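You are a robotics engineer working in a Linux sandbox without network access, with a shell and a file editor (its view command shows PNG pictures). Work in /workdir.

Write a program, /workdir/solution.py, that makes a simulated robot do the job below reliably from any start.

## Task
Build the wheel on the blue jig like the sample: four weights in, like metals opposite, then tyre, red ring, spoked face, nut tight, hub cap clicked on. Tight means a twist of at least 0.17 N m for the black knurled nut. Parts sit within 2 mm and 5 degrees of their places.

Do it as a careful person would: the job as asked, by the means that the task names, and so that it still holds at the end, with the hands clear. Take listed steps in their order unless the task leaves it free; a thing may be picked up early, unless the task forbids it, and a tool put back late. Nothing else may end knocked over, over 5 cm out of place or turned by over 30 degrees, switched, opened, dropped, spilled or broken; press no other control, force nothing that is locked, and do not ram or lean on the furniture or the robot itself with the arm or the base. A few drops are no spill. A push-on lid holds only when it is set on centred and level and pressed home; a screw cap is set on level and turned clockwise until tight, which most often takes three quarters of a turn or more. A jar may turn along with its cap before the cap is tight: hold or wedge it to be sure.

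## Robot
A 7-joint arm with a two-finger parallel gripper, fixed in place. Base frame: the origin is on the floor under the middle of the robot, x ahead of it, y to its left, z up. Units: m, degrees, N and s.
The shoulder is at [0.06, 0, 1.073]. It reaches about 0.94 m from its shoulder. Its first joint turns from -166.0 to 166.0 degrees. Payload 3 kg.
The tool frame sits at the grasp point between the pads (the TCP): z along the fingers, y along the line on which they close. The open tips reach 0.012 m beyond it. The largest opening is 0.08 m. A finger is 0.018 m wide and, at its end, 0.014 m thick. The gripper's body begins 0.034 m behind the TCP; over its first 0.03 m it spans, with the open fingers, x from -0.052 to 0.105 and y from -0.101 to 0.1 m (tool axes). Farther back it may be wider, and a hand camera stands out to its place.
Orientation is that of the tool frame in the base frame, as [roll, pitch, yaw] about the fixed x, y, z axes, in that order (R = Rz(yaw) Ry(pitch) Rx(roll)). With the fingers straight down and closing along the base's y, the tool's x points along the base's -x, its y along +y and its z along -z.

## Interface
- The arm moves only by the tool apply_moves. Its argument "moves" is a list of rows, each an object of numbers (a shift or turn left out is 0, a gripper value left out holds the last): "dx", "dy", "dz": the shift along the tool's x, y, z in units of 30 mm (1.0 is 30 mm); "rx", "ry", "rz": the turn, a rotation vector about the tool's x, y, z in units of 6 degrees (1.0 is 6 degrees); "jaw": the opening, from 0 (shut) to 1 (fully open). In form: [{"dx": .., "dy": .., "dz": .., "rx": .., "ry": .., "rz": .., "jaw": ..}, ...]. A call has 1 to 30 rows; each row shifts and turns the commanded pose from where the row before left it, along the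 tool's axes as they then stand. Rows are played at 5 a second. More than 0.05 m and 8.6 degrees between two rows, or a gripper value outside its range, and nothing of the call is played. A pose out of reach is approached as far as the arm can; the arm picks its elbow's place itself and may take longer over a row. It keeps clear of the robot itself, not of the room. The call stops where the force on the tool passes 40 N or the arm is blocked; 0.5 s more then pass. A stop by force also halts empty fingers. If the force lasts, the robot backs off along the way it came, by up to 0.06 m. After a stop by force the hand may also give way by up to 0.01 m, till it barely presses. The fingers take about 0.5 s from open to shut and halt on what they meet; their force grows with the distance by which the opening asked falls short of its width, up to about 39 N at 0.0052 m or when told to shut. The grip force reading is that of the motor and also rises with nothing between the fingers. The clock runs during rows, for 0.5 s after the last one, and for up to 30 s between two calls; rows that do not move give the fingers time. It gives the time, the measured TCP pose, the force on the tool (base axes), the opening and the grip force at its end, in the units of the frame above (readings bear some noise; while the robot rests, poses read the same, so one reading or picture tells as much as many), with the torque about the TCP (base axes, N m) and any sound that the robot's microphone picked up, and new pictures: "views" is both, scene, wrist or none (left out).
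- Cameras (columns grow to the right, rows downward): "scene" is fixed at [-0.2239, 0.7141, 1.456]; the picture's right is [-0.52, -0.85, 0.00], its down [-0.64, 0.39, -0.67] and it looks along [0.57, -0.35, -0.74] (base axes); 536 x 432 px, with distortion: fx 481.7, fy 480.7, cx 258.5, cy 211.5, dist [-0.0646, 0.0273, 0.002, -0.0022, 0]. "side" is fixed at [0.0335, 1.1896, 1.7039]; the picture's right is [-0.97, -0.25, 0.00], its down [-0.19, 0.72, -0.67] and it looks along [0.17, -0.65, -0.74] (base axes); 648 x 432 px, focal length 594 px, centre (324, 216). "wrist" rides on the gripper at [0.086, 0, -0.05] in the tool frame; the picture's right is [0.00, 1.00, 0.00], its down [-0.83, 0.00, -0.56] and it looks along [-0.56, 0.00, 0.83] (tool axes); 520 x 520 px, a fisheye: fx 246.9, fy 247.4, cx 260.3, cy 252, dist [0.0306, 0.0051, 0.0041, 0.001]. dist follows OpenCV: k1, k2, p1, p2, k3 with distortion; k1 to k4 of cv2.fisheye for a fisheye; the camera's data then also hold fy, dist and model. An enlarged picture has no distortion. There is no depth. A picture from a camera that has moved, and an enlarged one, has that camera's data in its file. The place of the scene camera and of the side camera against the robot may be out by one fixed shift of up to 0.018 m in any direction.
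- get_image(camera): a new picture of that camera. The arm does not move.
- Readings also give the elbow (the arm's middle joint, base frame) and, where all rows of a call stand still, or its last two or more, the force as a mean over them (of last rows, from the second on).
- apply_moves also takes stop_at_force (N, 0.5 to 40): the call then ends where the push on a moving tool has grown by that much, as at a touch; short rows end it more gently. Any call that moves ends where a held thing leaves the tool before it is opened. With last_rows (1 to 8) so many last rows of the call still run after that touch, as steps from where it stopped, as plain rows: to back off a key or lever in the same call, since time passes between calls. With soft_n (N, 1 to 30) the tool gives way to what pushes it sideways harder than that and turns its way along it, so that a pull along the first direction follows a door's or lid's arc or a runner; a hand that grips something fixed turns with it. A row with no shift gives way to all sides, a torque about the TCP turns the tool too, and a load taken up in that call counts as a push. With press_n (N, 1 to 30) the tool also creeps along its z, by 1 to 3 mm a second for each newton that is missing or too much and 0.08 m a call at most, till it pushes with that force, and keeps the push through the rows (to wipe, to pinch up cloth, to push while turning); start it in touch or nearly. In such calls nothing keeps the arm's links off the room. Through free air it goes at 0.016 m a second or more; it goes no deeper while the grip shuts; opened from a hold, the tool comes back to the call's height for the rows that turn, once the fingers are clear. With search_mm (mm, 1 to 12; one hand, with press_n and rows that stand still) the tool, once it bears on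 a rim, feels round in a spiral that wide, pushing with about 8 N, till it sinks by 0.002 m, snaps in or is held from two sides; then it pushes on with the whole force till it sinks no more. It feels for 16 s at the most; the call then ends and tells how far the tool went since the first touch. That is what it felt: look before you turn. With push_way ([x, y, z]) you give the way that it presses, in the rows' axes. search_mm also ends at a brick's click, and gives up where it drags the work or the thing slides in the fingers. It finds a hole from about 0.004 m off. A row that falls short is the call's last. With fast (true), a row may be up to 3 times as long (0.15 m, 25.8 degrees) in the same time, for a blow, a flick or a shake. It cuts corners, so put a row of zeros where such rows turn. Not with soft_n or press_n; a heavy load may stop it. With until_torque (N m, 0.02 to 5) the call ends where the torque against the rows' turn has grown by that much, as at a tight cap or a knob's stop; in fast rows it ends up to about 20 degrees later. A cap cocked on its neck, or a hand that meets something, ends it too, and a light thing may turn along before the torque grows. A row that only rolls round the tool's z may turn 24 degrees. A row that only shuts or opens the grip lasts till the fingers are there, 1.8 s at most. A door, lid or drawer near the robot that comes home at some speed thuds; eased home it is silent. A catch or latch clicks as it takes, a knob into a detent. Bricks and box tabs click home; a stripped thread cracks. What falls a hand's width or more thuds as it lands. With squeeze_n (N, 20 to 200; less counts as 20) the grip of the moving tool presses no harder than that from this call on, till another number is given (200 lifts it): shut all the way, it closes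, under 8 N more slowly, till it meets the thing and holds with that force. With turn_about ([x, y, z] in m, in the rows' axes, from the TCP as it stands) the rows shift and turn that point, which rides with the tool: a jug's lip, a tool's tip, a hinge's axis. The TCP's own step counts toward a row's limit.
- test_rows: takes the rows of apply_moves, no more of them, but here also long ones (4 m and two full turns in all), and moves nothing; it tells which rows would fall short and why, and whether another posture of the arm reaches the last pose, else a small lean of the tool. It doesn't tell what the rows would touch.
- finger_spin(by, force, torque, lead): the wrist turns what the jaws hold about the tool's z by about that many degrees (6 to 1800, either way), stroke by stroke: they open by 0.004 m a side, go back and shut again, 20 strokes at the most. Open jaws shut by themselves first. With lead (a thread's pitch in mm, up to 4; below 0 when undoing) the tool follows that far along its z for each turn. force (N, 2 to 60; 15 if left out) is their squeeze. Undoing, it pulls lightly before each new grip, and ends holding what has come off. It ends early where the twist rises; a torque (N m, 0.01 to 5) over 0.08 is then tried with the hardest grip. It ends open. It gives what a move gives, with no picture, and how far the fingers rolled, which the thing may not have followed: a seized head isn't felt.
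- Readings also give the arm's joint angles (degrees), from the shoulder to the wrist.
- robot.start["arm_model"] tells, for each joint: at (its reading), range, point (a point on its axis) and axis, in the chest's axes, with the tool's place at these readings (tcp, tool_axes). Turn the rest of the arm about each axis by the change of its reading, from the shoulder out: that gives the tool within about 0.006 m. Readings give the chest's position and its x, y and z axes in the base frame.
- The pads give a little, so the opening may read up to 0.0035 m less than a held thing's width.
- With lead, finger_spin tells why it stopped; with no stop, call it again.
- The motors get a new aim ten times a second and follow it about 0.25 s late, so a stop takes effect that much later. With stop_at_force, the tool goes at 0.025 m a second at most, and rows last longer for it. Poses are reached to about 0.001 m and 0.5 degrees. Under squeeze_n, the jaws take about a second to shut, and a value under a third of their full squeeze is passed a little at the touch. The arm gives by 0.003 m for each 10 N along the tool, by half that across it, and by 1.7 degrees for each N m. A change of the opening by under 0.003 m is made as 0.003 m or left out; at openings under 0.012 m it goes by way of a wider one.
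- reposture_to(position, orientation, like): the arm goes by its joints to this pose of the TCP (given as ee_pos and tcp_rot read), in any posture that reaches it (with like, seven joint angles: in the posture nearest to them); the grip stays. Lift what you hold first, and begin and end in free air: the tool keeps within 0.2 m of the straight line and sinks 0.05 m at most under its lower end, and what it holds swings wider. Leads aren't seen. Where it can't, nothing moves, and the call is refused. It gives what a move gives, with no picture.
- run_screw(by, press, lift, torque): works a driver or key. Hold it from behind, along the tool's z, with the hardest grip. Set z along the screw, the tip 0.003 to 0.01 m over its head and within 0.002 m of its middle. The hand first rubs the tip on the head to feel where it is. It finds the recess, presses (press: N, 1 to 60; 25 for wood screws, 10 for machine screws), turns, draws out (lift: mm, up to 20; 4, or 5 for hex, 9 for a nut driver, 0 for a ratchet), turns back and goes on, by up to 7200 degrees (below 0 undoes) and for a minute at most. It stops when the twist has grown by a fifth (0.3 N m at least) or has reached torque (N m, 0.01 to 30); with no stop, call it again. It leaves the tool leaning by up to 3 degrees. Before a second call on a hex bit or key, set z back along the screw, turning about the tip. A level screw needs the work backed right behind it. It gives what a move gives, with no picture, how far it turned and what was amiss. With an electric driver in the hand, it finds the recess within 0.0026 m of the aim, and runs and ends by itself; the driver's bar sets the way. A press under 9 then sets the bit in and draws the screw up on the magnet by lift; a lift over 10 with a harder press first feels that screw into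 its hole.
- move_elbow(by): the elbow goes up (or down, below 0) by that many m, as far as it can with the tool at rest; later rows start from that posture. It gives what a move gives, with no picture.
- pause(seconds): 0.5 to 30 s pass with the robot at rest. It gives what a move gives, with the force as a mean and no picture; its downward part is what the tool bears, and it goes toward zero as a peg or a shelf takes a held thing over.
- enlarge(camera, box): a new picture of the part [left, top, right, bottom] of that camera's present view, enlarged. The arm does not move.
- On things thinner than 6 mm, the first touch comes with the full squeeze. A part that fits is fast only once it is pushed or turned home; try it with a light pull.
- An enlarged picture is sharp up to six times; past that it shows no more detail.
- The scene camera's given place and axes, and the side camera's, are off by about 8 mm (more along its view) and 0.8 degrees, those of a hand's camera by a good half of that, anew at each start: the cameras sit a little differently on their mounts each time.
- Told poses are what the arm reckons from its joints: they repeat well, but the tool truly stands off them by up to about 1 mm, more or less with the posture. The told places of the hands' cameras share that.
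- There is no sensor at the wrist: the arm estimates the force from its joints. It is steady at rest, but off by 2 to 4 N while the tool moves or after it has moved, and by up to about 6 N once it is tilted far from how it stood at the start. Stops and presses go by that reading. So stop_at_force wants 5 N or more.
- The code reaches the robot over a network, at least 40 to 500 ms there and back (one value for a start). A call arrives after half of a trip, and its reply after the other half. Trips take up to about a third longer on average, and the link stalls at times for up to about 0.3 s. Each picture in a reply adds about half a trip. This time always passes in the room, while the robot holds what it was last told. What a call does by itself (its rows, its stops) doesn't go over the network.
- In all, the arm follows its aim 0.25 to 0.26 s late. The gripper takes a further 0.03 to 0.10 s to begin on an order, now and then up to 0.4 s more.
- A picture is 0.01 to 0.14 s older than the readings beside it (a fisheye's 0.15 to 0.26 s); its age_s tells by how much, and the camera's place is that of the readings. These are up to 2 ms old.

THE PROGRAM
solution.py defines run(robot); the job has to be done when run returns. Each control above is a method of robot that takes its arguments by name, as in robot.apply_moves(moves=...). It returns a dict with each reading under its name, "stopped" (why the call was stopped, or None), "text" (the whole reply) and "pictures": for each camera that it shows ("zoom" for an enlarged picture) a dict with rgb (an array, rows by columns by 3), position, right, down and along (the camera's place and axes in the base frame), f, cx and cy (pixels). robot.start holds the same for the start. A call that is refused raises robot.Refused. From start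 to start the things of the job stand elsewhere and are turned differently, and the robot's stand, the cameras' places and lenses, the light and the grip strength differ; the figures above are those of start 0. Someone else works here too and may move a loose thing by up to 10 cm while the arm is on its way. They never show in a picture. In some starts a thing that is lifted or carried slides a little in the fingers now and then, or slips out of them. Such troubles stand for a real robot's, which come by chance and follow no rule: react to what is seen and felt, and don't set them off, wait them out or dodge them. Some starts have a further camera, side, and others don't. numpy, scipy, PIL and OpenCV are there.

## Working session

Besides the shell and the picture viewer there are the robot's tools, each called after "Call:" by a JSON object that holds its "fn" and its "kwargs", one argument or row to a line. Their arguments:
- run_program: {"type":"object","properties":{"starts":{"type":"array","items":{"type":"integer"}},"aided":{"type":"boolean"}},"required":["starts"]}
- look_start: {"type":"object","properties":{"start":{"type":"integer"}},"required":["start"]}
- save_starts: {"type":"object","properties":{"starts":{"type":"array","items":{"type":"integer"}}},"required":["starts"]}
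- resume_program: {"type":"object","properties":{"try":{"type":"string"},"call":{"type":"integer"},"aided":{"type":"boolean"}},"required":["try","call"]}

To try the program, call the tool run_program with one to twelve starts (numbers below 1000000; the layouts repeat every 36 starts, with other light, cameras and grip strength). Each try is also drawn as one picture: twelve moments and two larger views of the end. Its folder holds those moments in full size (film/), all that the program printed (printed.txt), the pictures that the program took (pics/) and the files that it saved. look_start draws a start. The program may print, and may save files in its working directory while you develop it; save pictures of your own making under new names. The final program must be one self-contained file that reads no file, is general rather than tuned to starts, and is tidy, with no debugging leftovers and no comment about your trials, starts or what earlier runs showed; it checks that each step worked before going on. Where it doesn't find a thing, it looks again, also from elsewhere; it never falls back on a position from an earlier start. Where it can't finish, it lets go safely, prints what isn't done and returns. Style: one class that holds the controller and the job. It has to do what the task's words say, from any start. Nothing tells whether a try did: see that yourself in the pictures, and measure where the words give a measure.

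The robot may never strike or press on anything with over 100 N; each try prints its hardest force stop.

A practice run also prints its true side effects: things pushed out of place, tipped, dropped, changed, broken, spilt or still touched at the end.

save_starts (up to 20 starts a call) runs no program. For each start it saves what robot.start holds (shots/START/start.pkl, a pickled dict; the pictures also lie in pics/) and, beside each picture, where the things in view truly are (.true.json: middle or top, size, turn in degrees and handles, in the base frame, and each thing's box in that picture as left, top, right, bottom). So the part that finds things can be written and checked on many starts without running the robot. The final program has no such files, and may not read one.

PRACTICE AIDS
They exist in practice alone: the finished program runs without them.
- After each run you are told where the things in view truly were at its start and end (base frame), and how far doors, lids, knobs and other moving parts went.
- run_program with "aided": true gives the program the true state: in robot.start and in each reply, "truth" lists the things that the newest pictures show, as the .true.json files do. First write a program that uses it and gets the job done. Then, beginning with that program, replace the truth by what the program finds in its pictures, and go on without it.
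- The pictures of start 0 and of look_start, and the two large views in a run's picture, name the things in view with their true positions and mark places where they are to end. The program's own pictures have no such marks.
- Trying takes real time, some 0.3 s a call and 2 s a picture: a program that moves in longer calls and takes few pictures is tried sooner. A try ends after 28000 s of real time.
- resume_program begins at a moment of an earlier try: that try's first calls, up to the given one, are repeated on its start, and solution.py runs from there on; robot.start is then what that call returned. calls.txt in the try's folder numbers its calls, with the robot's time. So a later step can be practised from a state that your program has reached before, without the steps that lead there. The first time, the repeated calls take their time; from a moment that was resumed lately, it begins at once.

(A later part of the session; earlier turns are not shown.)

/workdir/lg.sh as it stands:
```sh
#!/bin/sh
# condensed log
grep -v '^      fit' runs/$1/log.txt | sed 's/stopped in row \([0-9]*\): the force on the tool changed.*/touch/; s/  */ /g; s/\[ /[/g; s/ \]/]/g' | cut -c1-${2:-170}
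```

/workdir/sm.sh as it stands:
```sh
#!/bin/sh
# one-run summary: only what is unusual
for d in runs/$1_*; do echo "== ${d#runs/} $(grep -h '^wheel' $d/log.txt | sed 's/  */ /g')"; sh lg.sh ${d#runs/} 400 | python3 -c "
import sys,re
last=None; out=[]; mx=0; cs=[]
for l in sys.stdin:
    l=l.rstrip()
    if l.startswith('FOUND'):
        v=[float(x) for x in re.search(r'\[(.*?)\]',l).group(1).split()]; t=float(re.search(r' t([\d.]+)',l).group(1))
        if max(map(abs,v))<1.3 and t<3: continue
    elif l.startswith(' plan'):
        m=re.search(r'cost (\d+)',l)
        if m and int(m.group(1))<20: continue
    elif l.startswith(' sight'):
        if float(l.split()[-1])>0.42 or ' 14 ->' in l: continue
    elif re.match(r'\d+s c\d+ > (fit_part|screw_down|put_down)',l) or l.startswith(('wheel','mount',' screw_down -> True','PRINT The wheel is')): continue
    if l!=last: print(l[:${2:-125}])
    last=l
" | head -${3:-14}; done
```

Call:
{"fn": "run_program", "kwargs": {
  "starts": [130,129,136,137,138,140,142,143],
  "aided": true
}}

```text
start 130: the program ran to its end; ended at 15 s after 11 calls; force stops 0; side effects: none; picture: runs/038_start130/film.png
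truly, at the start (base frame, m): brass wheel weight middle [0.225, 0.712, 0.763], turned 81.0 degrees; brass wheel weight middle [0.138, 0.668, 0.763], turned -169.0 degrees; steel wheel weight middle [0.15, 0.59, 0.763], turned 118.0 degrees; steel wheel weight middle [0.078, 0.629, 0.763], turned 110.0 degrees; knobbly crawler tyre middle [0.243, 0.6, 0.768], turned 11.0 degrees; red bead ring middle [0.098, 0.744, 0.754], turned 112.0 degrees; spoked wheel face middle [0.008, 0.695, 0.754], turned -94.0 degrees; black knurled nut middle [0.453, 0.584, 0.757], turned 42.0 degrees; yellow hub cap middle [0.375, 0.595, 0.755], turned 13.0 degrees
truly, at the end (base frame, m): brass wheel weight middle [0.225, 0.712, 0.763], turned 81.0 degrees; brass wheel weight middle [0.138, 0.668, 0.763], turned -169.0 degrees; steel wheel weight middle [0.15, 0.59, 0.763], turned 118.0 degrees; steel wheel weight middle [0.078, 0.629, 0.763], turned 110.0 degrees; knobbly crawler tyre middle [0.243, 0.6, 0.768], turned 11.0 degrees; red bead ring middle [0.098, 0.744, 0.754], turned 112.0 degrees; spoked wheel face middle [0.008, 0.695, 0.754], turned -94.0 degrees; black knurled nut middle [0.453, 0.584, 0.757], turned 42.0 degrees; yellow hub cap middle [0.375, 0.595, 0.755], turned 13.0 degrees; brake knob middle [-0.224, 0.866, 0.909], turned to -0.0 degrees (shut -120.0, open 120.0); steering rate knob middle [-0.243, 0.878, 0.919], turned to -0.0 degrees (shut -120.0, open 120.0); throttle rate knob middle [-0.233, 0.894, 0.919], turned to -0.0 degrees (shut -120.0, open 120.0); fresh cell middle [0.041, 0.85, 0.759], turned 0.0 degrees; fresh cell middle [0.06, 0.85, 0.759], turned 0.0 degrees; steering trim knob middle [-0.262, 0.889, 0.929], turned to -0.0 degrees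 (shut -120.0, open 120.0); cell tray middle [0.07, 0.85, 0.759], turned 0.0 degrees
truly, parts that move: brake knob turns from -120 (shut) to 120 (open) degrees: -0 at the start, -0 to -0 on the way, -0 at the end; steering rate knob turns from -120 (shut) to 120 (open) degrees: -0 at the start, -0 to -0 on the way, -0 at the end; throttle rate knob turns from -120 (shut) to 120 (open) degrees: -0 at the start, -0 to -0 on the way, -0 at the end; steering trim knob turns from -120 (shut) to 120 (open) degrees: -0 at the start, -0 to -0 on the way, -0 at the end
Trying again: the arm didn't get where it was sent
Trying again: the arm didn't get where it was sent
Giving up: the arm didn't get where it was sent
Not done: brass weight, brass weight, steel weight, steel weight, tyre, red ring, spoked face, nut, hub cap

start 129: the program ran to its end; ended at 685 s after 453 calls; force stops 0; side effects: none; picture: runs/038_start129/film.png
truly, at the start (base frame, m): brass wheel weight middle [0.207, 0.568, 0.763], turned -10.0 degrees; brass wheel weight middle [0.114, 0.632, 0.763], turned 2.0 degrees; steel wheel weight middle [0.141, 0.732, 0.763], turned 58.0 degrees; steel wheel weight middle [0.183, 0.599, 0.763], turned 50.0 degrees; knobbly crawler tyre middle [0.299, 0.588, 0.768], turned 47.0 degrees; red bead ring middle [0.041, 0.656, 0.754], turned 153.0 degrees; spoked wheel face middle [0.184, 0.678, 0.754], turned -178.0 degrees; black knurled nut middle [0.083, 0.741, 0.757], turned 103.0 degrees; yellow hub cap middle [0.481, 0.717, 0.755], turned 16.0 degrees; grey rim barrel middle [0.395, 0.72, 0.799], turned 0.0 degrees; wooden weight block middle [0.257, 0.758, 0.756], turned 0.0 degrees; sample sign middle [0.56, 0.675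, 0.763], turned 0.0 degrees
truly, at the end (base frame, m): brass wheel weight middle [0.41, 0.72, 0.794], turned -29.0 degrees; brass wheel weight middle [0.378, 0.72, 0.794], turned -22.0 degrees; steel wheel weight middle [0.394, 0.704, 0.794], turned -159.0 degrees; steel wheel weight middle [0.394, 0.736, 0.794], turned 115.0 degrees; knobbly crawler tyre middle [0.394, 0.72, 0.794], turned 38.0 degrees; red bead ring middle [0.394, 0.72, 0.812], turned 103.0 degrees; spoked wheel face middle [0.394, 0.72, 0.816], turned 160.0 degrees; black knurled nut middle [0.395, 0.72, 0.827], turned -13.0 degrees; yellow hub cap middle [0.395, 0.72, 0.836], turned -27.0 degrees; grey rim barrel middle [0.395, 0.72, 0.799], turned 0.0 degrees; wooden weight block middle [0.257, 0.758, 0.756], turned 0.0 degrees; sample sign middle [0.56, 0.675, 0.763], turned 0.0 degrees; finished sample wheel middle [0.56, 0.77, 0.788], turned 0.0 degrees; steel parts dish middle [0.28, 0.885, 0.771], turned 0.0 degrees; parts scale tare button middle [0.555, 0.884, 0.769], slid to -0.0 (shut 0.0, open 0.002); parts scale middle [0.5, 0.97, 0.759], turned 0.0 degrees
truly, parts that move: brake knob turns from -120 (shut) to 120 (open) degrees: -0 at the start, -0 to -0 on the way, -0 at the end; steering rate knob turns from -120 (shut) to 120 (open) degrees: -0 at the start, -0 to -0 on the way, -0 at the end; throttle rate knob turns from -120 (shut) to 120 (open) degrees: -0 at the start, -0 to -0 on the way, -0 at the end; parts scale tare button slides from 0 (shut) to 2 (open) mm: -0 at the start, -0 to -0 on the way, -0 at the end
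Trying again: the steel weight slipped out of the fingers
Trying again: the steel weight slipped out of the fingers
Trying again: the fingers didn't close on the steel weight
Trying again: the red ring slipped out of the fingers
The wheel is built.

start 136: the program ran to its end; ended at 486 s after 260 calls; force stops 0; side effects: none; picture: runs/038_start136/film.png
truly, at the start (base frame, m): brass wheel weight middle [0.13, 0.713, 0.763], turned -47.0 degrees; brass wheel weight middle [0.192, 0.651, 0.763], turned 74.0 degrees; steel wheel weight middle [0.183, 0.703, 0.763], turned 163.0 degrees; steel wheel weight middle [0.3, 0.708, 0.763], turned 17.0 degrees; knobbly crawler tyre middle [0.267, 0.635, 0.768], turned 0.0 degrees; red bead ring middle [0.083, 0.646, 0.754], turned -74.0 degrees; spoked wheel face middle [0.046, 0.737, 0.754], turned -101.0 degrees; black knurled nut middle [0.154, 0.609, 0.757], turned 106.0 degrees; yellow hub cap middle [0.245, 0.709, 0.755], turned -117.0 degrees; brake knob middle [-0.224, 0.866, 0.909], turned to -0.0 degrees (shut -120.0, open 120.0); steering rate knob middle [-0.243, 0.878, 0.919], turned to -0.0 degrees (shut -120.0, open 120.0); steering trim knob middle [-0.262, 0.889, 0.929], turned to -0.0 degrees (shut -120.0, open 120.0); throttle rate knob middle [-0.233, 0.894, 0.919], turned to -0.0 degrees (shut -120.0, open 120.0); throttle trim knob middle [-0.253, 0.906, 0.929], turned to -0.0 degrees (shut -120.0, open 120.0); transmitter middle [-0.27, 0.905, 0.846], turned -31.0 degrees; throttle trigger middle [-0.294, 0.919, 0.871], turned to 0.0 degrees (shut 0.0, open 22.0)
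truly, at the end (base frame, m): brass wheel weight middle [0.379, 0.72, 0.794], turned -72.0 degrees; brass wheel weight middle [0.411, 0.72, 0.794], turned 54.0 degrees; steel wheel weight middle [0.217, 0.691, 0.756], turned -141.0 degrees; steel wheel weight middle [0.395, 0.736, 0.794], turned 81.0 degrees; knobbly crawler tyre middle [0.267, 0.635, 0.768], turned 0.0 degrees; red bead ring middle [0.083, 0.646, 0.754], turned -74.0 degrees; spoked wheel face middle [0.046, 0.737, 0.754], turned -101.0 degrees; black knurled nut middle [0.154, 0.609, 0.757], turned 106.0 degrees; yellow hub cap middle [0.245, 0.709, 0.755], turned -117.0 degrees; wooden weight block middle [0.257, 0.758, 0.756], turned 0.0 degrees; grey rim barrel middle [0.395, 0.72, 0.799], turned 1.0 degrees; fresh cell middle [0.098, 0.85, 0.759], turned 0.0 degrees; fresh cell middle [0.079, 0.85, 0.759], turned 0.0 degrees; cell tray middle [0.07, 0.85, 0.759], turned 0.0 degrees; fresh cell middle [0.06, 0.85, 0.759], turned 0.0 degrees; steel parts dish middle [0.28, 0.885, 0.771], turned 0.0 degrees
truly, parts that move: brake knob turns from -120 (shut) to 120 (open) degrees: -0 at the start, -0 to -0 on the way, -0 at the end; steering rate knob turns from -120 (shut) to 120 (open) degrees: -0 at the start, -0 to -0 on the way, -0 at the end; steering trim knob turns from -120 (shut) to 120 (open) degrees: -0 at the start, -0 to -0 on the way, -0 at the end; throttle rate knob turns from -120 (shut) to 120 (open) degrees: -0 at the start, -0 to -0 on the way, -0 at the end; throttle trim knob turns from -120 (shut) to 120 (open) degrees: -0 at the start, -0 to -0 on the way, -0 at the end; throttle trigger turns from 0 (shut) to 22 (open) degrees: 0 at the start, 0 to 0 on the way, 0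 at the end; parts scale tare button slides from 0 (shut) to 2 (open) mm: -0 at the start, -0 to -0 on the way, -0 at the end; steering wheel turns from 0 (shut) to 35 (open) degrees: -0 at the start, -0 to -0 on the way, -0 at the end
Trying again: the arm didn't get where it was sent
Trying again: the steel weight slipped out of the fingers
Trying again: the hand can't get at the steel weight
Trying again: the hand can't get at the steel weight
Trying again: the hand can't get at the steel weight
Trying again: the hand can't get at the steel weight
Giving up: the hand can't get at the steel weight
Not done: steel weight, tyre, red ring, spoked face, nut, hub cap

start 137: the program ran to its end; ended at 420 s after 296 calls; force stops 0; side effects: none; picture: runs/038_start137/film.png
truly, at the start (base frame, m): brass wheel weight middle [0.564, 0.26, 0.763], turned -171.0 degrees; brass wheel weight middle [0.618, 0.32, 0.763], turned 58.0 degrees; steel wheel weight middle [0.557, 0.125, 0.763], turned -132.0 degrees; steel wheel weight middle [0.642, 0.265, 0.763], turned 95.0 degrees; knobbly crawler tyre middle [0.608, 0.052, 0.768], turned -14.0 degrees; red bead ring middle [0.606, 0.215, 0.754], turned -56.0 degrees; spoked wheel face middle [0.497, 0.291, 0.754], turned 179.0 degrees; black knurled nut middle [0.686, 0.175, 0.757], turned 34.0 degrees; yellow hub cap middle [0.538, 0.177, 0.755], turned 28.0 degrees; brake knob middle [0.454, 0.63, 0.909], turned to -0.0 degrees (shut -120.0, open 120.0); steering rate knob middle [0.449, 0.651, 0.919], turned to -0.0 degrees (shut -120.0, open 120.0); throttle rate knob middle [0.467, 0.656, 0.919], turned to -0.0 degrees (shut -120.0, open 120.0); steering trim knob middle [0.443,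 0.673, 0.929], turned to -0.0 degrees (shut -120.0, open 120.0); fresh cell middle [0.63, 0.431, 0.759], turned -45.0 degrees; fresh cell middle [0.644, 0.417, 0.759], turned -45.0 degrees; throttle trim knob middle [0.462, 0.678, 0.929], turned to -0.0 degrees (shut -120.0, open 120.0)
truly, at the end (base frame, m): brass wheel weight middle [0.799, 0.077, 0.794], turned -179.0 degrees; brass wheel weight middle [0.778, 0.1, 0.794], turned 65.0 degrees; steel wheel weight middle [0.8, 0.099, 0.794], turned 140.0 degrees; steel wheel weight middle [0.777, 0.077, 0.794], turned 6.0 degrees; knobbly crawler tyre middle [0.789, 0.088, 0.794], turned -13.0 degrees; red bead ring middle [0.789, 0.088, 0.812], turned -75.0 degrees; spoked wheel face middle [0.789, 0.088, 0.816], turned 147.0 degrees; black knurled nut middle [0.788, 0.088, 0.827], turned -23.0 degrees; yellow hub cap middle [0.788, 0.088, 0.836], turned 10.0 degrees; grey rim barrel middle [0.788, 0.088, 0.799], turned -46.0 degrees; wooden weight block middle [0.718, 0.213, 0.756], turned -45.0 degrees; sample sign middle [0.873, -0.06, 0.763], turned -45.0 degrees; finished sample wheel middle [0.94, 0.007, 0.788], turned -45.0 degrees; steel parts dish middle [0.824, 0.287, 0.771], turned -45.0 degrees; parts scale tare button middle [1.017, 0.092, 0.769], slid to -0.0 (shut 0.0, open 0.002); fresh cell middle [0.671, 0.39, 0.759], turned -45.0 degrees
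truly, parts that move: brake knob turns from -120 (shut) to 120 (open) degrees: -0 at the start, -0 to -0 on the way, -0 at the end; steering rate knob turns from -120 (shut) to 120 (open) degrees: -0 at the start, -0 to -0 on the way, -0 at the end; throttle rate knob turns from -120 (shut) to 120 (open) degrees: -0 at the start, -0 to -0 on the way, -0 at the end; steering trim knob turns from -120 (shut) to 120 (open) degrees: -0 at the start, -0 to -0 on the way, -0 at the end; throttle trim knob turns from -120 (shut) to 120 (open) degrees: -0 at the start, -0 to -0 on the way, -0 at the end; top amber parts case right latch turns from 0 (shut) to 90 (open) degrees: -0 at the start, -0 to -0 on the way, -0 at the end; middle amber parts case right latch turns from 0 (shut) to 90 (open) degrees: -0 at the start, -0 to -0 on the way, -0 at the end; parts scale tare button slides from 0 (shut) to 2 (open) mm: -0 at the start, -0 to -0 on the way, -0 at the end
The wheel is built.

start 138: the program ran to its end; ended at 532 s after 297 calls; force stops 0; side effects: none; picture: runs/038_start138/film.png
truly, at the start (base frame, m): brass wheel weight middle [0.435, 0.366, 0.763], turned -51.0 degrees; brass wheel weight middle [0.483, 0.223, 0.763], turned -14.0 degrees; steel wheel weight middle [0.512, 0.104, 0.763], turned 15.0 degrees; steel wheel weight middle [0.405, 0.34, 0.763], turned -136.0 degrees; knobbly crawler tyre middle [0.57, 0.192, 0.768], turned -61.0 degrees; red bead ring middle [0.476, 0.318, 0.754], turned -93.0 degrees; spoked wheel face middle [0.527, 0.4, 0.754], turned -42.0 degrees; black knurled nut middle [0.654, 0.109, 0.757], turned 105.0 degrees; yellow hub cap middle [0.4, 0.275, 0.755], turned -149.0 degrees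; brake knob middle [0.383, 0.7, 0.909], turned to -0.0 degrees (shut -120.0, open 120.0); steering rate knob middle [0.378, 0.722, 0.919], turned to -0.0 degrees (shut -120.0, open 120.0); steering trim knob middle [0.372, 0.744, 0.929], turned to -0.0 degrees (shut -120.0, open 120.0); throttle rate knob middle [0.396, 0.726, 0.919], turned to -0.0 degrees (shut -120.0, open 120.0); throttle trim knob middle [0.391, 0.748, 0.929], turned to -0.0 degrees (shut -120.0, open 120.0)
truly, at the end (base frame, m): brass wheel weight middle [0.706, 0.17, 0.794], turned -74.0 degrees; brass wheel weight middle [0.729, 0.148, 0.794], turned -23.0 degrees; steel wheel weight middle [0.728, 0.171, 0.794], turned -46.0 degrees; steel wheel weight middle [0.707, 0.148, 0.794], turned 124.0 degrees; knobbly crawler tyre middle [0.718, 0.159, 0.794], turned -64.0 degrees; red bead ring middle [0.718, 0.159, 0.812], turned -122.0 degrees; spoked wheel face middle [0.717, 0.159, 0.816], turned -77.0 degrees; black knurled nut middle [0.717, 0.159, 0.827], turned 0.0 degrees; yellow hub cap middle [0.717, 0.159, 0.836], turned -177.0 degrees; grey rim barrel middle [0.717, 0.159, 0.799], turned -44.0 degrees; wooden weight block middle [0.647, 0.284, 0.756], turned -45.0 degrees; sample sign middle [0.803, 0.011, 0.763], turned -45.0 degrees; finished sample wheel middle [0.87, 0.078, 0.788], turned -45.0 degrees; steel parts dish middle [0.753, 0.357, 0.771], turned -45.0 degrees; parts scale tare button middle [0.947, 0.162, 0.769], slid to -0.0 (shut 0.0, open 0.002); parts scale middle [0.969, 0.262, 0.759], turned -45.0 degrees
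truly, parts that move: brake knob turns from -120 (shut) to 120 (open) degrees: -0 at the start, -0 to -0 on the way, -0 at the end; steering rate knob turns from -120 (shut) to 120 (open) degrees: -0 at the start, -0 to -0 on the way, -0 at the end; steering trim knob turns from -120 (shut) to 120 (open) degrees: -0 at the start, -0 to -0 on the way, -0 at the end; throttle rate knob turns from -120 (shut) to 120 (open) degrees: -0 at the start, -0 to -0 on the way, -0 at the end; throttle trim knob turns from -120 (shut) to 120 (open) degrees: -0 at the start, -0 to -0 on the way, -0 at the end; top amber parts case right latch turns from 0 (shut) to 90 (open) degrees: -0 at the start, -0 to -0 on the way, -0 at the end; middle amber parts case right latch turns from 0 (shut) to 90 (open) degrees: -0 at the start, -0 to -0 on the way, -0 at the end; parts scale tare button slides from 0 (shut) to 2 (open) mm: -0 at the start, -0 to -0 on the way, -0 at the end
The wheel is built.

start 140: the program ran to its end; ended at 407 s after 299 calls; force stops 0; side effects: none; picture: runs/038_start140/film.png
truly, at the start (base frame, m): brass wheel weight middle [0.372, 0.589, 0.763], turned 57.0 degrees; brass wheel weight middle [0.141, 0.507, 0.763], turned 133.0 degrees; steel wheel weight middle [0.219, 0.494, 0.763], turned 161.0 degrees; steel wheel weight middle [0.3, 0.548, 0.763], turned 111.0 degrees; knobbly crawler tyre middle [0.388, 0.473, 0.768], turned -8.0 degrees; red bead ring middle [0.195, 0.564, 0.754], turned -90.0 degrees; spoked wheel face middle [0.189, 0.645, 0.754], turned -167.0 degrees; black knurled nut middle [0.532, 0.455, 0.757], turned 148.0 degrees; yellow hub cap middle [0.278, 0.504, 0.755], turned -75.0 degrees
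truly, at the end (base frame, m): brass wheel weight middle [0.511, 0.619, 0.794], turned 55.0 degrees; brass wheel weight middle [0.479, 0.62, 0.794], turned 108.0 degrees; steel wheel weight middle [0.495, 0.604, 0.794], turned 58.0 degrees; steel wheel weight middle [0.495, 0.635, 0.794], turned 14.0 degrees; knobbly crawler tyre middle [0.495, 0.619, 0.794], turned -16.0 degrees; red bead ring middle [0.496, 0.619, 0.812], turned -112.0 degrees; spoked wheel face middle [0.496, 0.62, 0.816], turned 152.0 degrees; black knurled nut middle [0.495, 0.62, 0.827], turned 94.0 degrees; yellow hub cap middle [0.495, 0.62, 0.836], turned -85.0 degrees; grey rim barrel middle [0.495, 0.62, 0.799], turned 0.0 degrees; wooden weight block middle [0.357, 0.658, 0.756], turned 0.0 degrees; sample sign middle [0.66, 0.575, 0.763], turned 0.0 degrees; finished sample wheel middle [0.66, 0.67, 0.788], turned 0.0 degrees; steel parts dish middle [0.38, 0.785, 0.771], turned 0.0 degrees; parts scale tare button middle [0.655, 0.784, 0.769], slid to -0.0 (shut 0.0, open 0.002); fresh cell middle [0.198, 0.75, 0.759], turned 0.0 degrees
truly, parts that move: brake knob turns from -120 (shut) to 120 (open) degrees: -0 at the start, -0 to -0 on the way, -0 at the end; top amber parts case right latch turns from 0 (shut) to 90 (open) degrees: -0 at the start, -0 to -0 on the way, -0 at the end; middle amber parts case right latch turns from 0 (shut) to 90 (open) degrees: -0 at the start, -0 to -0 on the way, -0 at the end; parts scale tare button slides from 0 (shut) to 2 (open) mm: -0 at the start, -0 to -0 on the way, -0 at the end
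The wheel is built.

start 142: the program ran to its end; ended at 448 s after 304 calls; force stops 0; side effects: none; picture: runs/038_start142/film.png
truly, at the start (base frame, m): brass wheel weight middle [0.441, 0.614, 0.763], turned 143.0 degrees; brass wheel weight middle [0.34, 0.575, 0.763], turned -106.0 degrees; steel wheel weight middle [0.406, 0.594, 0.763], turned -96.0 degrees; steel wheel weight middle [0.32, 0.529, 0.763], turned 167.0 degrees; knobbly crawler tyre middle [0.393, 0.472, 0.768], turned -1.0 degrees; red bead ring middle [0.231, 0.551, 0.754], turned -121.0 degrees; spoked wheel face middle [0.273, 0.668, 0.754], turned -91.0 degrees; black knurled nut middle [0.636, 0.585, 0.757], turned -140.0 degrees; yellow hub cap middle [0.524, 0.463, 0.755], turned -70.0 degrees
truly, at the end (base frame, m): brass wheel weight middle [0.561, 0.62, 0.794], turned 152.0 degrees; brass wheel weight middle [0.529, 0.62, 0.794], turned -111.0 degrees; steel wheel weight middle [0.545, 0.636, 0.794], turned 174.0 degrees; steel wheel weight middle [0.545, 0.604, 0.794], turned 83.0 degrees; knobbly crawler tyre middle [0.544, 0.62, 0.794], turned -1.0 degrees; red bead ring middle [0.545, 0.62, 0.812], turned -145.0 degrees; spoked wheel face middle [0.545, 0.62, 0.816], turned -79.0 degrees; black knurled nut middle [0.545, 0.62, 0.827], turned 2.0 degrees; yellow hub cap middle [0.545, 0.62, 0.836], turned -64.0 degrees; grey rim barrel middle [0.545, 0.62, 0.799], turned 0.0 degrees; wooden weight block middle [0.407, 0.658, 0.756], turned 0.0 degrees; sample sign middle [0.71, 0.575, 0.763], turned 0.0 degrees; finished sample wheel middle [0.71, 0.67, 0.788], turned 0.0 degrees; steel parts dish middle [0.43, 0.785, 0.771], turned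 0.0 degrees; parts scale tare button middle [0.705, 0.784, 0.769], slid to -0.0 (shut 0.0, open 0.002); fresh cell middle [0.248, 0.75, 0.759], turned 0.0 degrees
truly, parts that move: brake knob turns from -120 (shut) to 120 (open) degrees: -0 at the start, -0 to -0 on the way, -0 at the end; top amber parts case right latch turns from 0 (shut) to 90 (open) degrees: -0 at the start, -0 to -0 on the way, -0 at the end; middle amber parts case right latch turns from 0 (shut) to 90 (open) degrees: -0 at the start, -0 to -0 on the way, -0 at the end; parts scale tare button slides from 0 (shut) to 2 (open) mm: -0 at the start, -0 to -0 on the way, -0 at the end; pliers handle turns from 0 (shut) to 19 (open) degrees: -0 at the start, -0 to -0 on the way, -0 at the end; card flap turns from -15 (shut) to 120 (open) degrees: -0 at the start, -0 to -0 on the way, -0 at the end; steering rate knob turns from -120 (shut) to 120 (open) degrees: -0 at the start, -0 to -0 on the way, -0 at the end; throttle rate knob turns from -120 (shut) to 120 (open) degrees: -0 at the start, -0 to -0 on the way, -0 at the end
The wheel is built.

start 143: the program ran to its end; ended at 398 s after 229 calls; force stops 0; side effects: none; picture: runs/038_start143/film.png
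truly, at the start (base frame, m): brass wheel weight middle [0.604, 0.37, 0.763], turned -11.0 degrees; brass wheel weight middle [0.576, 0.274, 0.763], turned -47.0 degrees; steel wheel weight middle [0.62, 0.249, 0.763], turned 116.0 degrees; steel wheel weight middle [0.516, 0.317, 0.763], turned 82.0 degrees; knobbly crawler tyre middle [0.57, 0.164, 0.768], turned -32.0 degrees; red bead ring middle [0.4, 0.307, 0.754], turned 86.0 degrees; spoked wheel face middle [0.507, 0.41, 0.754], turned -134.0 degrees; black knurled nut middle [0.612, 0.079, 0.757], turned 67.0 degrees; yellow hub cap middle [0.505, 0.232, 0.755], turned 32.0 degrees; brake knob middle [0.383, 0.7, 0.909], turned to -0.0 degrees (shut -120.0, open 120.0); steering rate knob middle [0.378, 0.721, 0.919], turned to -0.0 degrees (shut -120.0, open 120.0); throttle rate knob middle [0.397, 0.726, 0.919], turned to -0.0 degrees (shut -120.0, open 120.0); steering trim knob middle [0.373, 0.744, 0.929], turned to -0.0 degrees (shut -120.0, open 120.0); throttle trim knob middle [0.391, 0.748, 0.929], turned to -0.0 degrees (shut -120.0, open 120.0); fresh cell middle [0.56, 0.501, 0.759], turned -45.0 degrees; fresh cell middle [0.573, 0.488, 0.759], turned -45.0 degrees
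truly, at the end (base frame, m): brass wheel weight middle [0.707, 0.17, 0.794], turned -23.0 degrees; brass wheel weight middle [0.729, 0.148, 0.794], turned -64.0 degrees; steel wheel weight middle [0.729, 0.17, 0.794], turned 13.0 degrees; steel wheel weight middle [0.707, 0.148, 0.794], turned -25.0 degrees; knobbly crawler tyre middle [0.719, 0.159, 0.794], turned -38.0 degrees; red bead ring middle [0.4, 0.307, 0.754], turned 86.0 degrees; spoked wheel face middle [0.507, 0.41, 0.754], turned -134.0 degrees; black knurled nut middle [0.612, 0.079, 0.757], turned 67.0 degrees; yellow hub cap middle [0.505, 0.232, 0.755], turned 32.0 degrees; grey rim barrel middle [0.718, 0.159, 0.799], turned -45.0 degrees; wooden weight block middle [0.647, 0.284, 0.756], turned -45.0 degrees; sample sign middle [0.803, 0.011, 0.763], turned -45.0 degrees; finished sample wheel middle [0.87, 0.078, 0.788], turned -45.0 degrees; steel parts dish middle [0.753, 0.357, 0.771], turned -45.0 degrees; parts scale tare button middle [0.947, 0.162, 0.769], slid to -0.0 (shut 0.0, open 0.002); parts scale middle [0.969, 0.262, 0.759], turned -45.0 degrees
truly, parts that move: brake knob turns from -120 (shut) to 120 (open) degrees: -0 at the start, -0 to -0 on the way, -0 at the end; steering rate knob turns from -120 (shut) to 120 (open) degrees: -0 at the start, -0 to -0 on the way, -0 at the end; throttle rate knob turns from -120 (shut) to 120 (open) degrees: -0 at the start, -0 to -0 on the way, -0 at the end; steering trim knob turns from -120 (shut) to 120 (open) degrees: -0 at the start, -0 to -0 on the way, -0 at the end; throttle trim knob turns from -120 (shut) to 120 (open) degrees: -0 at the start, -0 to -0 on the way, -0 at the end; top amber parts case right latch turns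 from 0 (shut) to 90 (open) degrees: -0 at the start, -0 to -0 on the way, -0 at the end; middle amber parts case right latch turns from 0 (shut) to 90 (open) degrees: -0 at the start, -0 to -0 on the way, -0 at the end; parts scale tare button slides from 0 (shut) to 2 (open) mm: -0 at the start, -0 to -0 on the way, -0 at the end
Trying again: the tyre doesn't sit in its place
Trying again: the tyre doesn't sit in its place
Trying again: the tyre doesn't sit in its place
Trying again: the tyre doesn't sit in its place
Trying again: the tyre doesn't sit in its place
Giving up: the tyre doesn't sit in its place
Not done: tyre, red ring, spoked face, nut, hub cap
```

```bash
cd /workdir; sh sm.sh 038 130 22 | grep -v "^stroke 36\|heard: snap\|^twists\|GRIP moved True"; grep -c move_elbow runs/038*/calls.txt
```

```text
== 038_start129 wheel [394.2 720.5 766. ] 0.794 0
 plan cap -> None
112s c76 > set_aside cap
 c154 {} at [359.2 709.8 868.7] F [-0.6, 0.1, -1.8] T [-0.15, -0.05, 0.11] w 0.0 17.0 stopped in row 13: the held thing left the t
PRINT Trying again: the steel weight slipped out of the fingers
 changed [-42. -16. 34.] 0.21
226s c165 > search
FOUND steel [-91.4 -9.2 -25.] t90.0 f50 TRUE [-80.6 -17.1 -10.] t90 err [-1. 0.5 0.]
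237s c171 > set_aside steel
 plan steel -> cost 46 w 12 held 10.1 lean -31>51 roll -0 sw 151>298 tilt 90>8
 c177 {} at [242.9 675.4 817.2] F [0.9, 0.8, -0.3] T [-0.1, 0.21, -0.06] w 0.0 16.7 stopped in row 10: the held thing left the too
PRINT Trying again: the steel weight slipped out of the fingers
257s c180 > search
FOUND steel [-142.9 -41.1 -25.] t90.0 f54 TRUE [-144.6 -45.1 -10.] t90 err [-0.1 0.9 0.]
267s c187 > set_aside steel
 plan steel -> cost 60 w 26 held 26.0 lean 2>20 roll 0 sw 294>299 tilt 90>90
 c196 {} at [206.9 594.4 766.4] F [1.0, 0.8, 0.0] T [-0.12, 0.05, 0.09] w 0.0253 23.0 touch
285s c198 > search
FOUND steel [-186.5 -122.7 -25.] t90.0 f60 TRUE [-188.6 -127.1 -10.] t90 err [-1.4 1. 0.]
293s c204 > set_aside steel
 plan steel -> cost 60 w 26 held 26.0 lean 2>20 roll -0 sw 299>299 tilt 90>90
 c211 {} at [205.7 582.4 767.2] F [1.0, 1.1, 0.7] T [-0.06, 0.08, 0.24] w 0.0253 22.6 touch
310s c213 > search
== 038_start130 
PRINT Trying again: the arm didn't get where it was sent
PRINT Giving up: the arm didn't get where it was sent
PRINT Not done: brass weight, brass weight, steel weight, steel weight, tyre, red ring, spoked face, nut, hub cap
== 038_start136 wheel [395.4 719.9 765.8] 0.794 0
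PRINT Trying again: the arm didn't get where it was sent
 c217 {} at [232.3 709.6 823.] F [-1.4, -0.7, 0.2] T [-0.15, -0.23, -0.11] w 0.0 18.5 stopped in row 4: the held thing left the to
PRINT Trying again: the steel weight slipped out of the fingers
416s c220 > search
FOUND steel [-169.2 -23.4 -24.8] t90.0 f59 TRUE [-178.1 -29.1 -9.8] t90 err [0.7 -0.2 0.]
425s c226 > set_aside steel
 plan steel -> None
PRINT Trying again: the hand can't get at the steel weight
430s c228 > search
FOUND steel [-169.2 -23.3 -24.8] t90.0 f63 TRUE [-178.1 -29.1 -9.8] t90 err [0.8 -0.1 0.]
440s c234 > set_aside steel
 plan steel -> None
PRINT Trying again: the hand can't get at the steel weight
444s c236 > search
FOUND steel [-169.1 -23.3 -24.8] t90.0 f67 TRUE [-178.1 -29.1 -9.8] t90 err [0.9 -0.1 0.]
454s c242 > set_aside steel
 plan steel -> None
PRINT Trying again: the hand can't get at the steel weight
458s c244 > search
FOUND steel [-168.7 -23.3 -24.8] t90.0 f71 TRUE [-178.1 -29.1 -9.8] t90 err [1.2 -0.1 0.]
468s c250 > set_aside steel
 plan steel -> None
== 038_start137 wheel [788.1 87.2 766. ] 0.733 -45
FOUND steel [-1.3 -0.2 0.3] t0.8 f38 TRUE [10.4 13.8 27.6] t0 err [-0.5 -2.3 0.7]
== 038_start138 wheel [717.6 157.8 765.9] 0.676 -45
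== 038_start140 wheel [495.1 619.3 765.8] 0.757 0
 c228 {} at [495.5 619.9 843.7] F [-0.4, -0.3, 1.9] T [0.06, -0.2, -0.01] w 0.0237 21.8 touch
== 038_start142 wheel [545. 619. 766.1] 0.786 0
== 038_start143 wheel [719.6 158.8 766.3] 0.678 -46
FOUND brass [0.2 -0.9 2.] t0.5 f29 TRUE [8.8 -11.6 27.9] t0 err [2.5 -0.8 2.1]
FOUND brass [1.6 -1.6 2.5] t0.8 f34 TRUE [-12.8 11.6 28.] t0 err [2.9 -1.8 2.5]
FOUND steel [0.1 -1.8 1.8] t0.2 f40 TRUE [9. 10.8 28.] t0 err [2.5 -1.4 1.9]
 c148 {} at [704.1 144.9 823.6] F [1.1, -0.7, 0.5] T [-0.04, 0.09, -0.14] w 0.0106 40.0 touch
 is_in False [-2. -1.8 7.2] 7.7
 c150 {'press_n': 8} at [703.5 143.8 809.7] F [-1.2, 2.3, 1.7] T [-0.33, -0.32, 0.14] w 0.0106 39.8 stopped in row 10: it sank and
 is_in True [-1.6 -1.9 -6.] 2.5
FOUND steel [0.2 -0.4 1.6] t0.4 f49 TRUE [-14.2 -10.2 27.9] t0 err [2.8 -1.3 1.8]
FOUND tyre [0.2 -0.4 2.] t0.6 f56 TRUE [-2.2 0.8 27.9] t0 err [2.3 -1.3 2.2]
PRINT Trying again: the tyre doesn't sit in its place
311s c179 > press tyre 62 20
 c182 {'stop_at_force': 20} at [720.8 159.2 826.7] F [-1.5, 0.6, 3.0] T [-0.2, -0.12, -0.02] w 0.062 0.1 touch
FOUND tyre [0.7 -0.6 2.2] t0.5 f58 TRUE [-2.2 0.8 27.9] t0 err [2.8 -1.5 2.3]
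PRINT Trying again: the tyre doesn't sit in its place
328s c189 > press tyre 62 20
 c192 {'stop_at_force': 20} at [720. 157.9 826.5] F [-2.6, 0.4, 5.5] T [-0.14, -0.15, 0.1] w 0.062 0.1 touch
FOUND tyre [0.9 -0.5 2.1] t0.6 f60 TRUE [-2.2 0.8 27.9] t0 err [2.9 -1.4 2.2]
PRINT Trying again: the tyre doesn't sit in its place
346s c199 > press tyre 62 20
runs/038_start129/calls.txt:2
runs/038_start130/calls.txt:3
runs/038_start136/calls.txt:3
runs/038_start137/calls.txt:1
runs/038_start138/calls.txt:2
runs/038_start140/calls.txt:1
runs/038_start142/calls.txt:1
runs/038_start143/calls.txt:1
```

```bash
cd /workdir && ls && wc -l src/* && cat mk.sh && cat src/a_geo*
```

```text
dv.py
e1.py
e2.py
e3.py
e4.py
e5.py
e6.py
ed.py
lg.sh
lib.py
log.txt
mk.sh
mont.py
pics
runs
shots
sm.sh
solution.py
src
start0
t1.py
t10.py
t11.py
t12.py
t13.py
t14.py
t15.py
t16.py
t2.py
t20.py
t21.py
t22.py
t23.py
t24.py
t25.py
t26.py
t27.py
t28.py
t29.py
t3.py
t30.py
t32.py
t33.py
t34.py
t35.py
t36.py
t37.py
t38.py
t39.py
t4.py
t40.py
t41.py
t42.py
t43.py
t44.py
t5.py
t6.py
t7.py
t8.py
t9.py
tmp
   239 src/a_geo.py
   238 src/b_vis.py
   167 src/c_map.py
    91 src/d1.py
    10 src/d2.py
   129 src/d_plan.py
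    51 src/dev.py
   716 src/e_job.py
   111 src/geo.py
    18 src/x_exp.py
   122 src/z_dev.py
    29 src/z_drop.py
    89 src/z_exp.py
    27 src/z_flip.py
    14 src/z_reach.py
     4 src/z_run.py
    48 src/z_slip.py
    11 src/z_verb.py
  2114 total
#!/bin/sh
case "$1" in run) z="src/z_run.py";; "") z="src/z_dev.py";; *) z="src/z_dev.py src/z_$1.py";; esac
cat src/a_geo.py src/b_vis.py src/c_map.py src/d_plan.py src/e_job.py $z > solution.py
python3 -m pyflakes solution.py 2>/dev/null; python3 -c "import ast;ast.parse(open('solution.py').read())"
from collections import namedtuple
from itertools import groupby, product, takewhile
from types import SimpleNamespace

import cv2
import numpy as np
from scipy.optimize import least_squares
from scipy.spatial.transform import Rotation

MM = 0.001
UP = np.array([0.0, 0.0, 1.0])
BENCH = 0.75

# The arm: its shoulder and the lengths that decide its reach.
SHOULDER = np.array([0.06, 0.0, 1.073])
UPPER_ARM, FOREARM, WRIST_OFFSET, HAND_LENGTH = 0.3266, 0.3928, 0.088, 0.207

Pose = namedtuple("Pose", "at axes")
View = namedtuple("View", "picture at axes")
Grip = namedtuple("Grip", "pose width held cost")
Shape = namedtuple("Shape", "circles walls solid radius height")


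# ---------------------------------------------------------------- geometry

def ramp(x, zero, one):
    return np.clip((x - zero) / (one - zero), 0.0, 1.0)


def unit(v):
    return v / np.linalg.norm(v, axis=-1, keepdims=True)


def heading(degrees):
    a = np.radians(degrees)
    return np.stack([np.cos(a), np.sin(a), np.zeros_like(a)], -1)


def azimuth(v):
    return np.degrees(np.arctan2(v[..., 1], v[..., 0]))


def apart(a, b):
    """The distance between two places, seen from above."""
    return np.linalg.norm((a - b)[..., :2], axis=-1)


def turn(vector):
    """The rotation matrix of a rotation vector in degrees."""
    return Rotation.from_rotvec(np.asarray(vector, float), degrees=True).as_matrix()


def turn_between(a, b):
    """The rotation vector, in degrees along a's own axes, that takes the axes a to b."""
    return Rotation.from_matrix(a.T @ b).as_rotvec(degrees=True)


def upright(at, spin=0.0):
    return Pose(np.asarray(at, float), turn(spin * UP))


def tilt(pose):
    return np.degrees(np.arccos(np.clip(pose.axes[..., 2, 2], -1.0, 1.0)))


def compose(a, b):
    return Pose(a.at + (a.axes @ b.at[..., None])[..., 0], a.axes @ b.axes)


def inverse(a):
    return Pose(-a.at @ a.axes, a.axes.T)


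def stacked(poses):
    """Many poses as one Pose of arrays."""
    return Pose(*map(np.array, zip(*poses)))


def pick(poses, index):
    return Pose(poses.at[index], poses.axes[index])


def lifted(pose, by):
    return Pose(pose.at + by * UP, pose.axes)


def backed(tool, by):
    """The tool drawn back from a grip: upward, but along its pads."""
    return Pose(tool.at + by * unit(UP - tool.axes[2, 1] * tool.axes[:, 1]), tool.axes)


def nudged(pose, step):
    """The pose shifted by step[:3] mm and turned by step[3:] degrees along its own axes."""
    return compose(pose, Pose(np.asarray(step[:3]) * MM, turn(step[3:])))


def bearing(p):
    return azimuth(p - SHOULDER)


def polar(angle, radius, z):
    return np.r_[(SHOULDER + radius * heading(angle))[:2], z]


def hand_axes(yaw, lean=0.0):
    """Fingers down, the camera's side toward yaw, the finger tips leaning that way."""
    return Rotation.from_euler("ZYX", [yaw, -lean, 180.0], degrees=True).as_matrix()


def yaw_and_lean(axes):
    yaw = np.arctan2(axes[..., 0, 1], -axes[..., 1, 1])
    return np.degrees(yaw), np.degrees(np.arctan2(axes[..., 2, 0], -axes[..., 2, 2]))


def swing(tool):
    """The hand's yaw as the last joint feels it: 180 has the camera on the robot's side."""
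    return (yaw_and_lean(tool.axes)[0] - bearing(tool.at) - 46.0) % 360.0 + 46.0


def spare_reach(tool):
    """How much farther the arm could stretch with the tool at this pose."""
    fingers = tool.axes[..., 2]
    flange = tool.at - HAND_LENGTH * fingers - SHOULDER
    across = np.linalg.norm(np.cross(flange, fingers), axis=-1)
    return UPPER_ARM + FOREARM - np.hypot(across - WRIST_OFFSET, (flange * fingers).sum(-1))


def within_reach(tool):
    """The pose, drawn in toward the robot until the arm can take it."""
    while spare_reach(tool) < 4 * MM and apart(tool.at, SHOULDER) > 0.4:
        tool = Pose(tool.at - MM * heading(bearing(tool.at)), tool.axes)
    return tool


# ---------------------------------------------------------------- the parts

def turned(*outlines, holes=(), spokes=(), ragged=np.inf):
    """A round part from its (radius, height) outlines in mm; spokes and edges past `ragged` aren't fitted."""
    solid = np.zeros((800, 600), np.uint8)
    circles, walls = list(holes), []
    for outline in (*outlines, *spokes):
        mirrored = [(r or -1, z) for r, z in outline]
        cv2.fillPoly(solid, [np.int32(np.round(np.array(mirrored) * 10)) + (0, 10)], 1)
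    for outline in outlines:
        circles += [(0, 0, r, z) for r, z in outline if 0 < r < ragged]
        walls += [(r, low, high) for (r, low), (same, high) in zip(outline, outline[1:])
                  if r == same and high > low + 2 and r < ragged]
    radius, height = np.concatenate(outlines).max(0) * MM
    return Shape(circles, walls, cv2.erode(solid, np.ones((3, 3))) > 0, radius, height)


POCKET_CIRCLE = 16.0
BARREL = turned([(0, 3), (29, 3), (29, 10), (24, 10), (24, 28), (23, 29), (7, 29), (7, 45), (4, 45),
                 (4, 65), (3, 66), (0, 66)],
                holes=[(*POCKET_CIRCLE * heading(a)[:2], 6.3, 29) for a in (0, 90, 180, 270)])
WEIGHT = turned([(0, 0), (5, 0), (6, 1), (6, 25), (5, 26), (0, 26)])
TYRE = turned([(25.8, 0), (42, 0), (44, 2), (44, 34), (42, 36), (25.8, 36), (24.3, 34.5), (24.3, 1.5)], ragged=40)
RING = turned([(21, 0), (23.8, 0), (23.8, 3.5), (29, 3.5), (29, 7.3), (28.4, 8), (21.6, 8), (21, 7.3)])
FACE = turned([(19, 0), (20.6, 0), (20.6, 3.7), (25, 3.7), (25, 8), (24.2, 9), (19, 9)],
              [(4.4, 0), (10, 0), (10, 8.6), (9.6, 9), (4.4, 9)], spokes=[[(9, 2), (20, 2), (20, 6), (9, 6)]])
NUT = turned([(4.3, 0), (8.5, 0), (8.5, 2), (12, 2), (12, 10), (7, 10), (7, 13.1), (6.6, 13.5), (4.3, 13.5)])
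CAP = turned([(8, 0), (9.7, 0), (10, 0.3), (10, 9), (8.5, 10.5), (0, 10.5), (0, 6.3), (7.2, 6.3), (7.2, 0.8)])
FOOT = BENCH + 16 * MM
TOP_OF_BARREL = upright(29 * MM * UP)
HERE = upright(np.zeros(3))

# In mm. Over the barrel's foot: where a part's underside meets the wheel, is let go and ends.
# On the part: from what height to what height the pads hold it, how far beside its axis, and its width there.
Kind = namedtuple("Kind", "name shape entry release seat tip top side width")
KINDS = {
    "tyre": Kind("tyre", TYRE, 29.0, 20.0, 10.0, 25.0, 36.0, 35.0, 25.0),
    "ring": Kind("red ring", RING, 46.0, 44.0, 42.2, 3.0, 8.0, 0.0, 58.0),
    "face": Kind("spoked face", FACE, 66.0, 48.3, 45.7, 3.0, 8.5, 0.0, 50.0),
    "nut": Kind("nut", NUT, 66.0, 62.0, 54.6, 2.2, 10.0, 0.0, 24.5),
    "cap": Kind("hub cap", CAP, 68.1, 67.5, 64.8, 3.0, 9.0, 0.0, 20.0),
    "brass": Kind("brass weight", WEIGHT, 29.0, 22.5, 15.0, 16.0, 26.0, 0.0, 12.0),
    "steel": Kind("steel weight", WEIGHT, 29.0, 22.5, 15.0, 16.0, 26.0, 0.0, 12.0),
}
ORDER = [("brass", POCKET_CIRCLE, 0), ("brass", -POCKET_CIRCLE, 0),
         ("steel", 0, POCKET_CIRCLE), ("steel", 0, -POCKET_CIRCLE),
         ("tyre", 0, 0), ("ring", 0, 0), ("face", 0, 0), ("nut", 0, 0), ("cap", 0, 0)]
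DRIVEN_HOME = ("tyre", "nut", "cap")
THREAD_PITCH = 1.25
STROKE_STEP = 8
NUT_OPENING = 32 * MM
TIGHT = 0.17
SEEN_WELL = 0.36
FEW_EDGES = 32
STEEPEST = 65


def is_small(shape):
    return shape.radius < 15 * MM


def middle(shape, pose):
    return pose.at + pose.axes[:, 2] * shape.height / 2


def centred(shape, place, axes):
    """The pose of a part with its middle at a place."""
    return Pose(place - axes[:, 2] * shape.height / 2, axes)


def resting_place(shape, pose):
    """The point under a part's middle, level with its lowest edge."""
    lowest = min(z * pose.axes[2, 2] - r * np.hypot(*pose.axes[2, :2]) for _, _, r, z in shape.circles)
    return np.r_[middle(shape, pose)[:2], pose.at[2] + lowest * MM]


def resting(shape, tipped):
    """The pose of a part that rests on the origin, tipped by some degrees: 90 lies, 180 is upside down."""
    pose = Pose(np.zeros(3), turn((0, tipped, 0)))
    return Pose(-resting_place(shape, pose), pose.axes)


def levelled(shape, pose, place):
    """A part set down at a place, in the stable posture nearest to its pose."""
    return compose(upright(place, azimuth(pose.axes[:, 2])), resting(shape, 90 * round(tilt(pose) / 90)))


def steadied(shape, pose):
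    """A pose set level on the bench if it is nearly so."""
    level = levelled(shape, pose, np.r_[middle(shape, pose)[:2], BENCH])
    lean = np.radians(abs(tilt(level) - tilt(pose))) * max(shape.radius, shape.height / 2)
    return level if lean < 1.5 * MM and abs(middle(shape, level)[2] - middle(shape, pose)[2]) < 2.5 * MM else pose


def every_way(shape):
    """The axes that a dropped part may come to rest with."""
    steepest = 90 if shape is WEIGHT else 180 if is_small(shape) else 54
    return [turn(tipped * heading(way)) for tipped in range(0, steepest + 1, 15 if is_small(shape) else 9)
            for way in np.linspace(0, 360, 1 + int(22 * np.sin(np.radians(tipped))), endpoint=False)]


def variations(shape, pose):
    """Poses a little higher, lower and tipped round a pose."""
    return [centred(shape, middle(shape, pose) + z * MM * UP, pose.axes @ turn(tipped))
            for z in (0, -4, 4) for tipped in (np.zeros(3), *6 * heading(np.arange(0, 360, 45)))]
```

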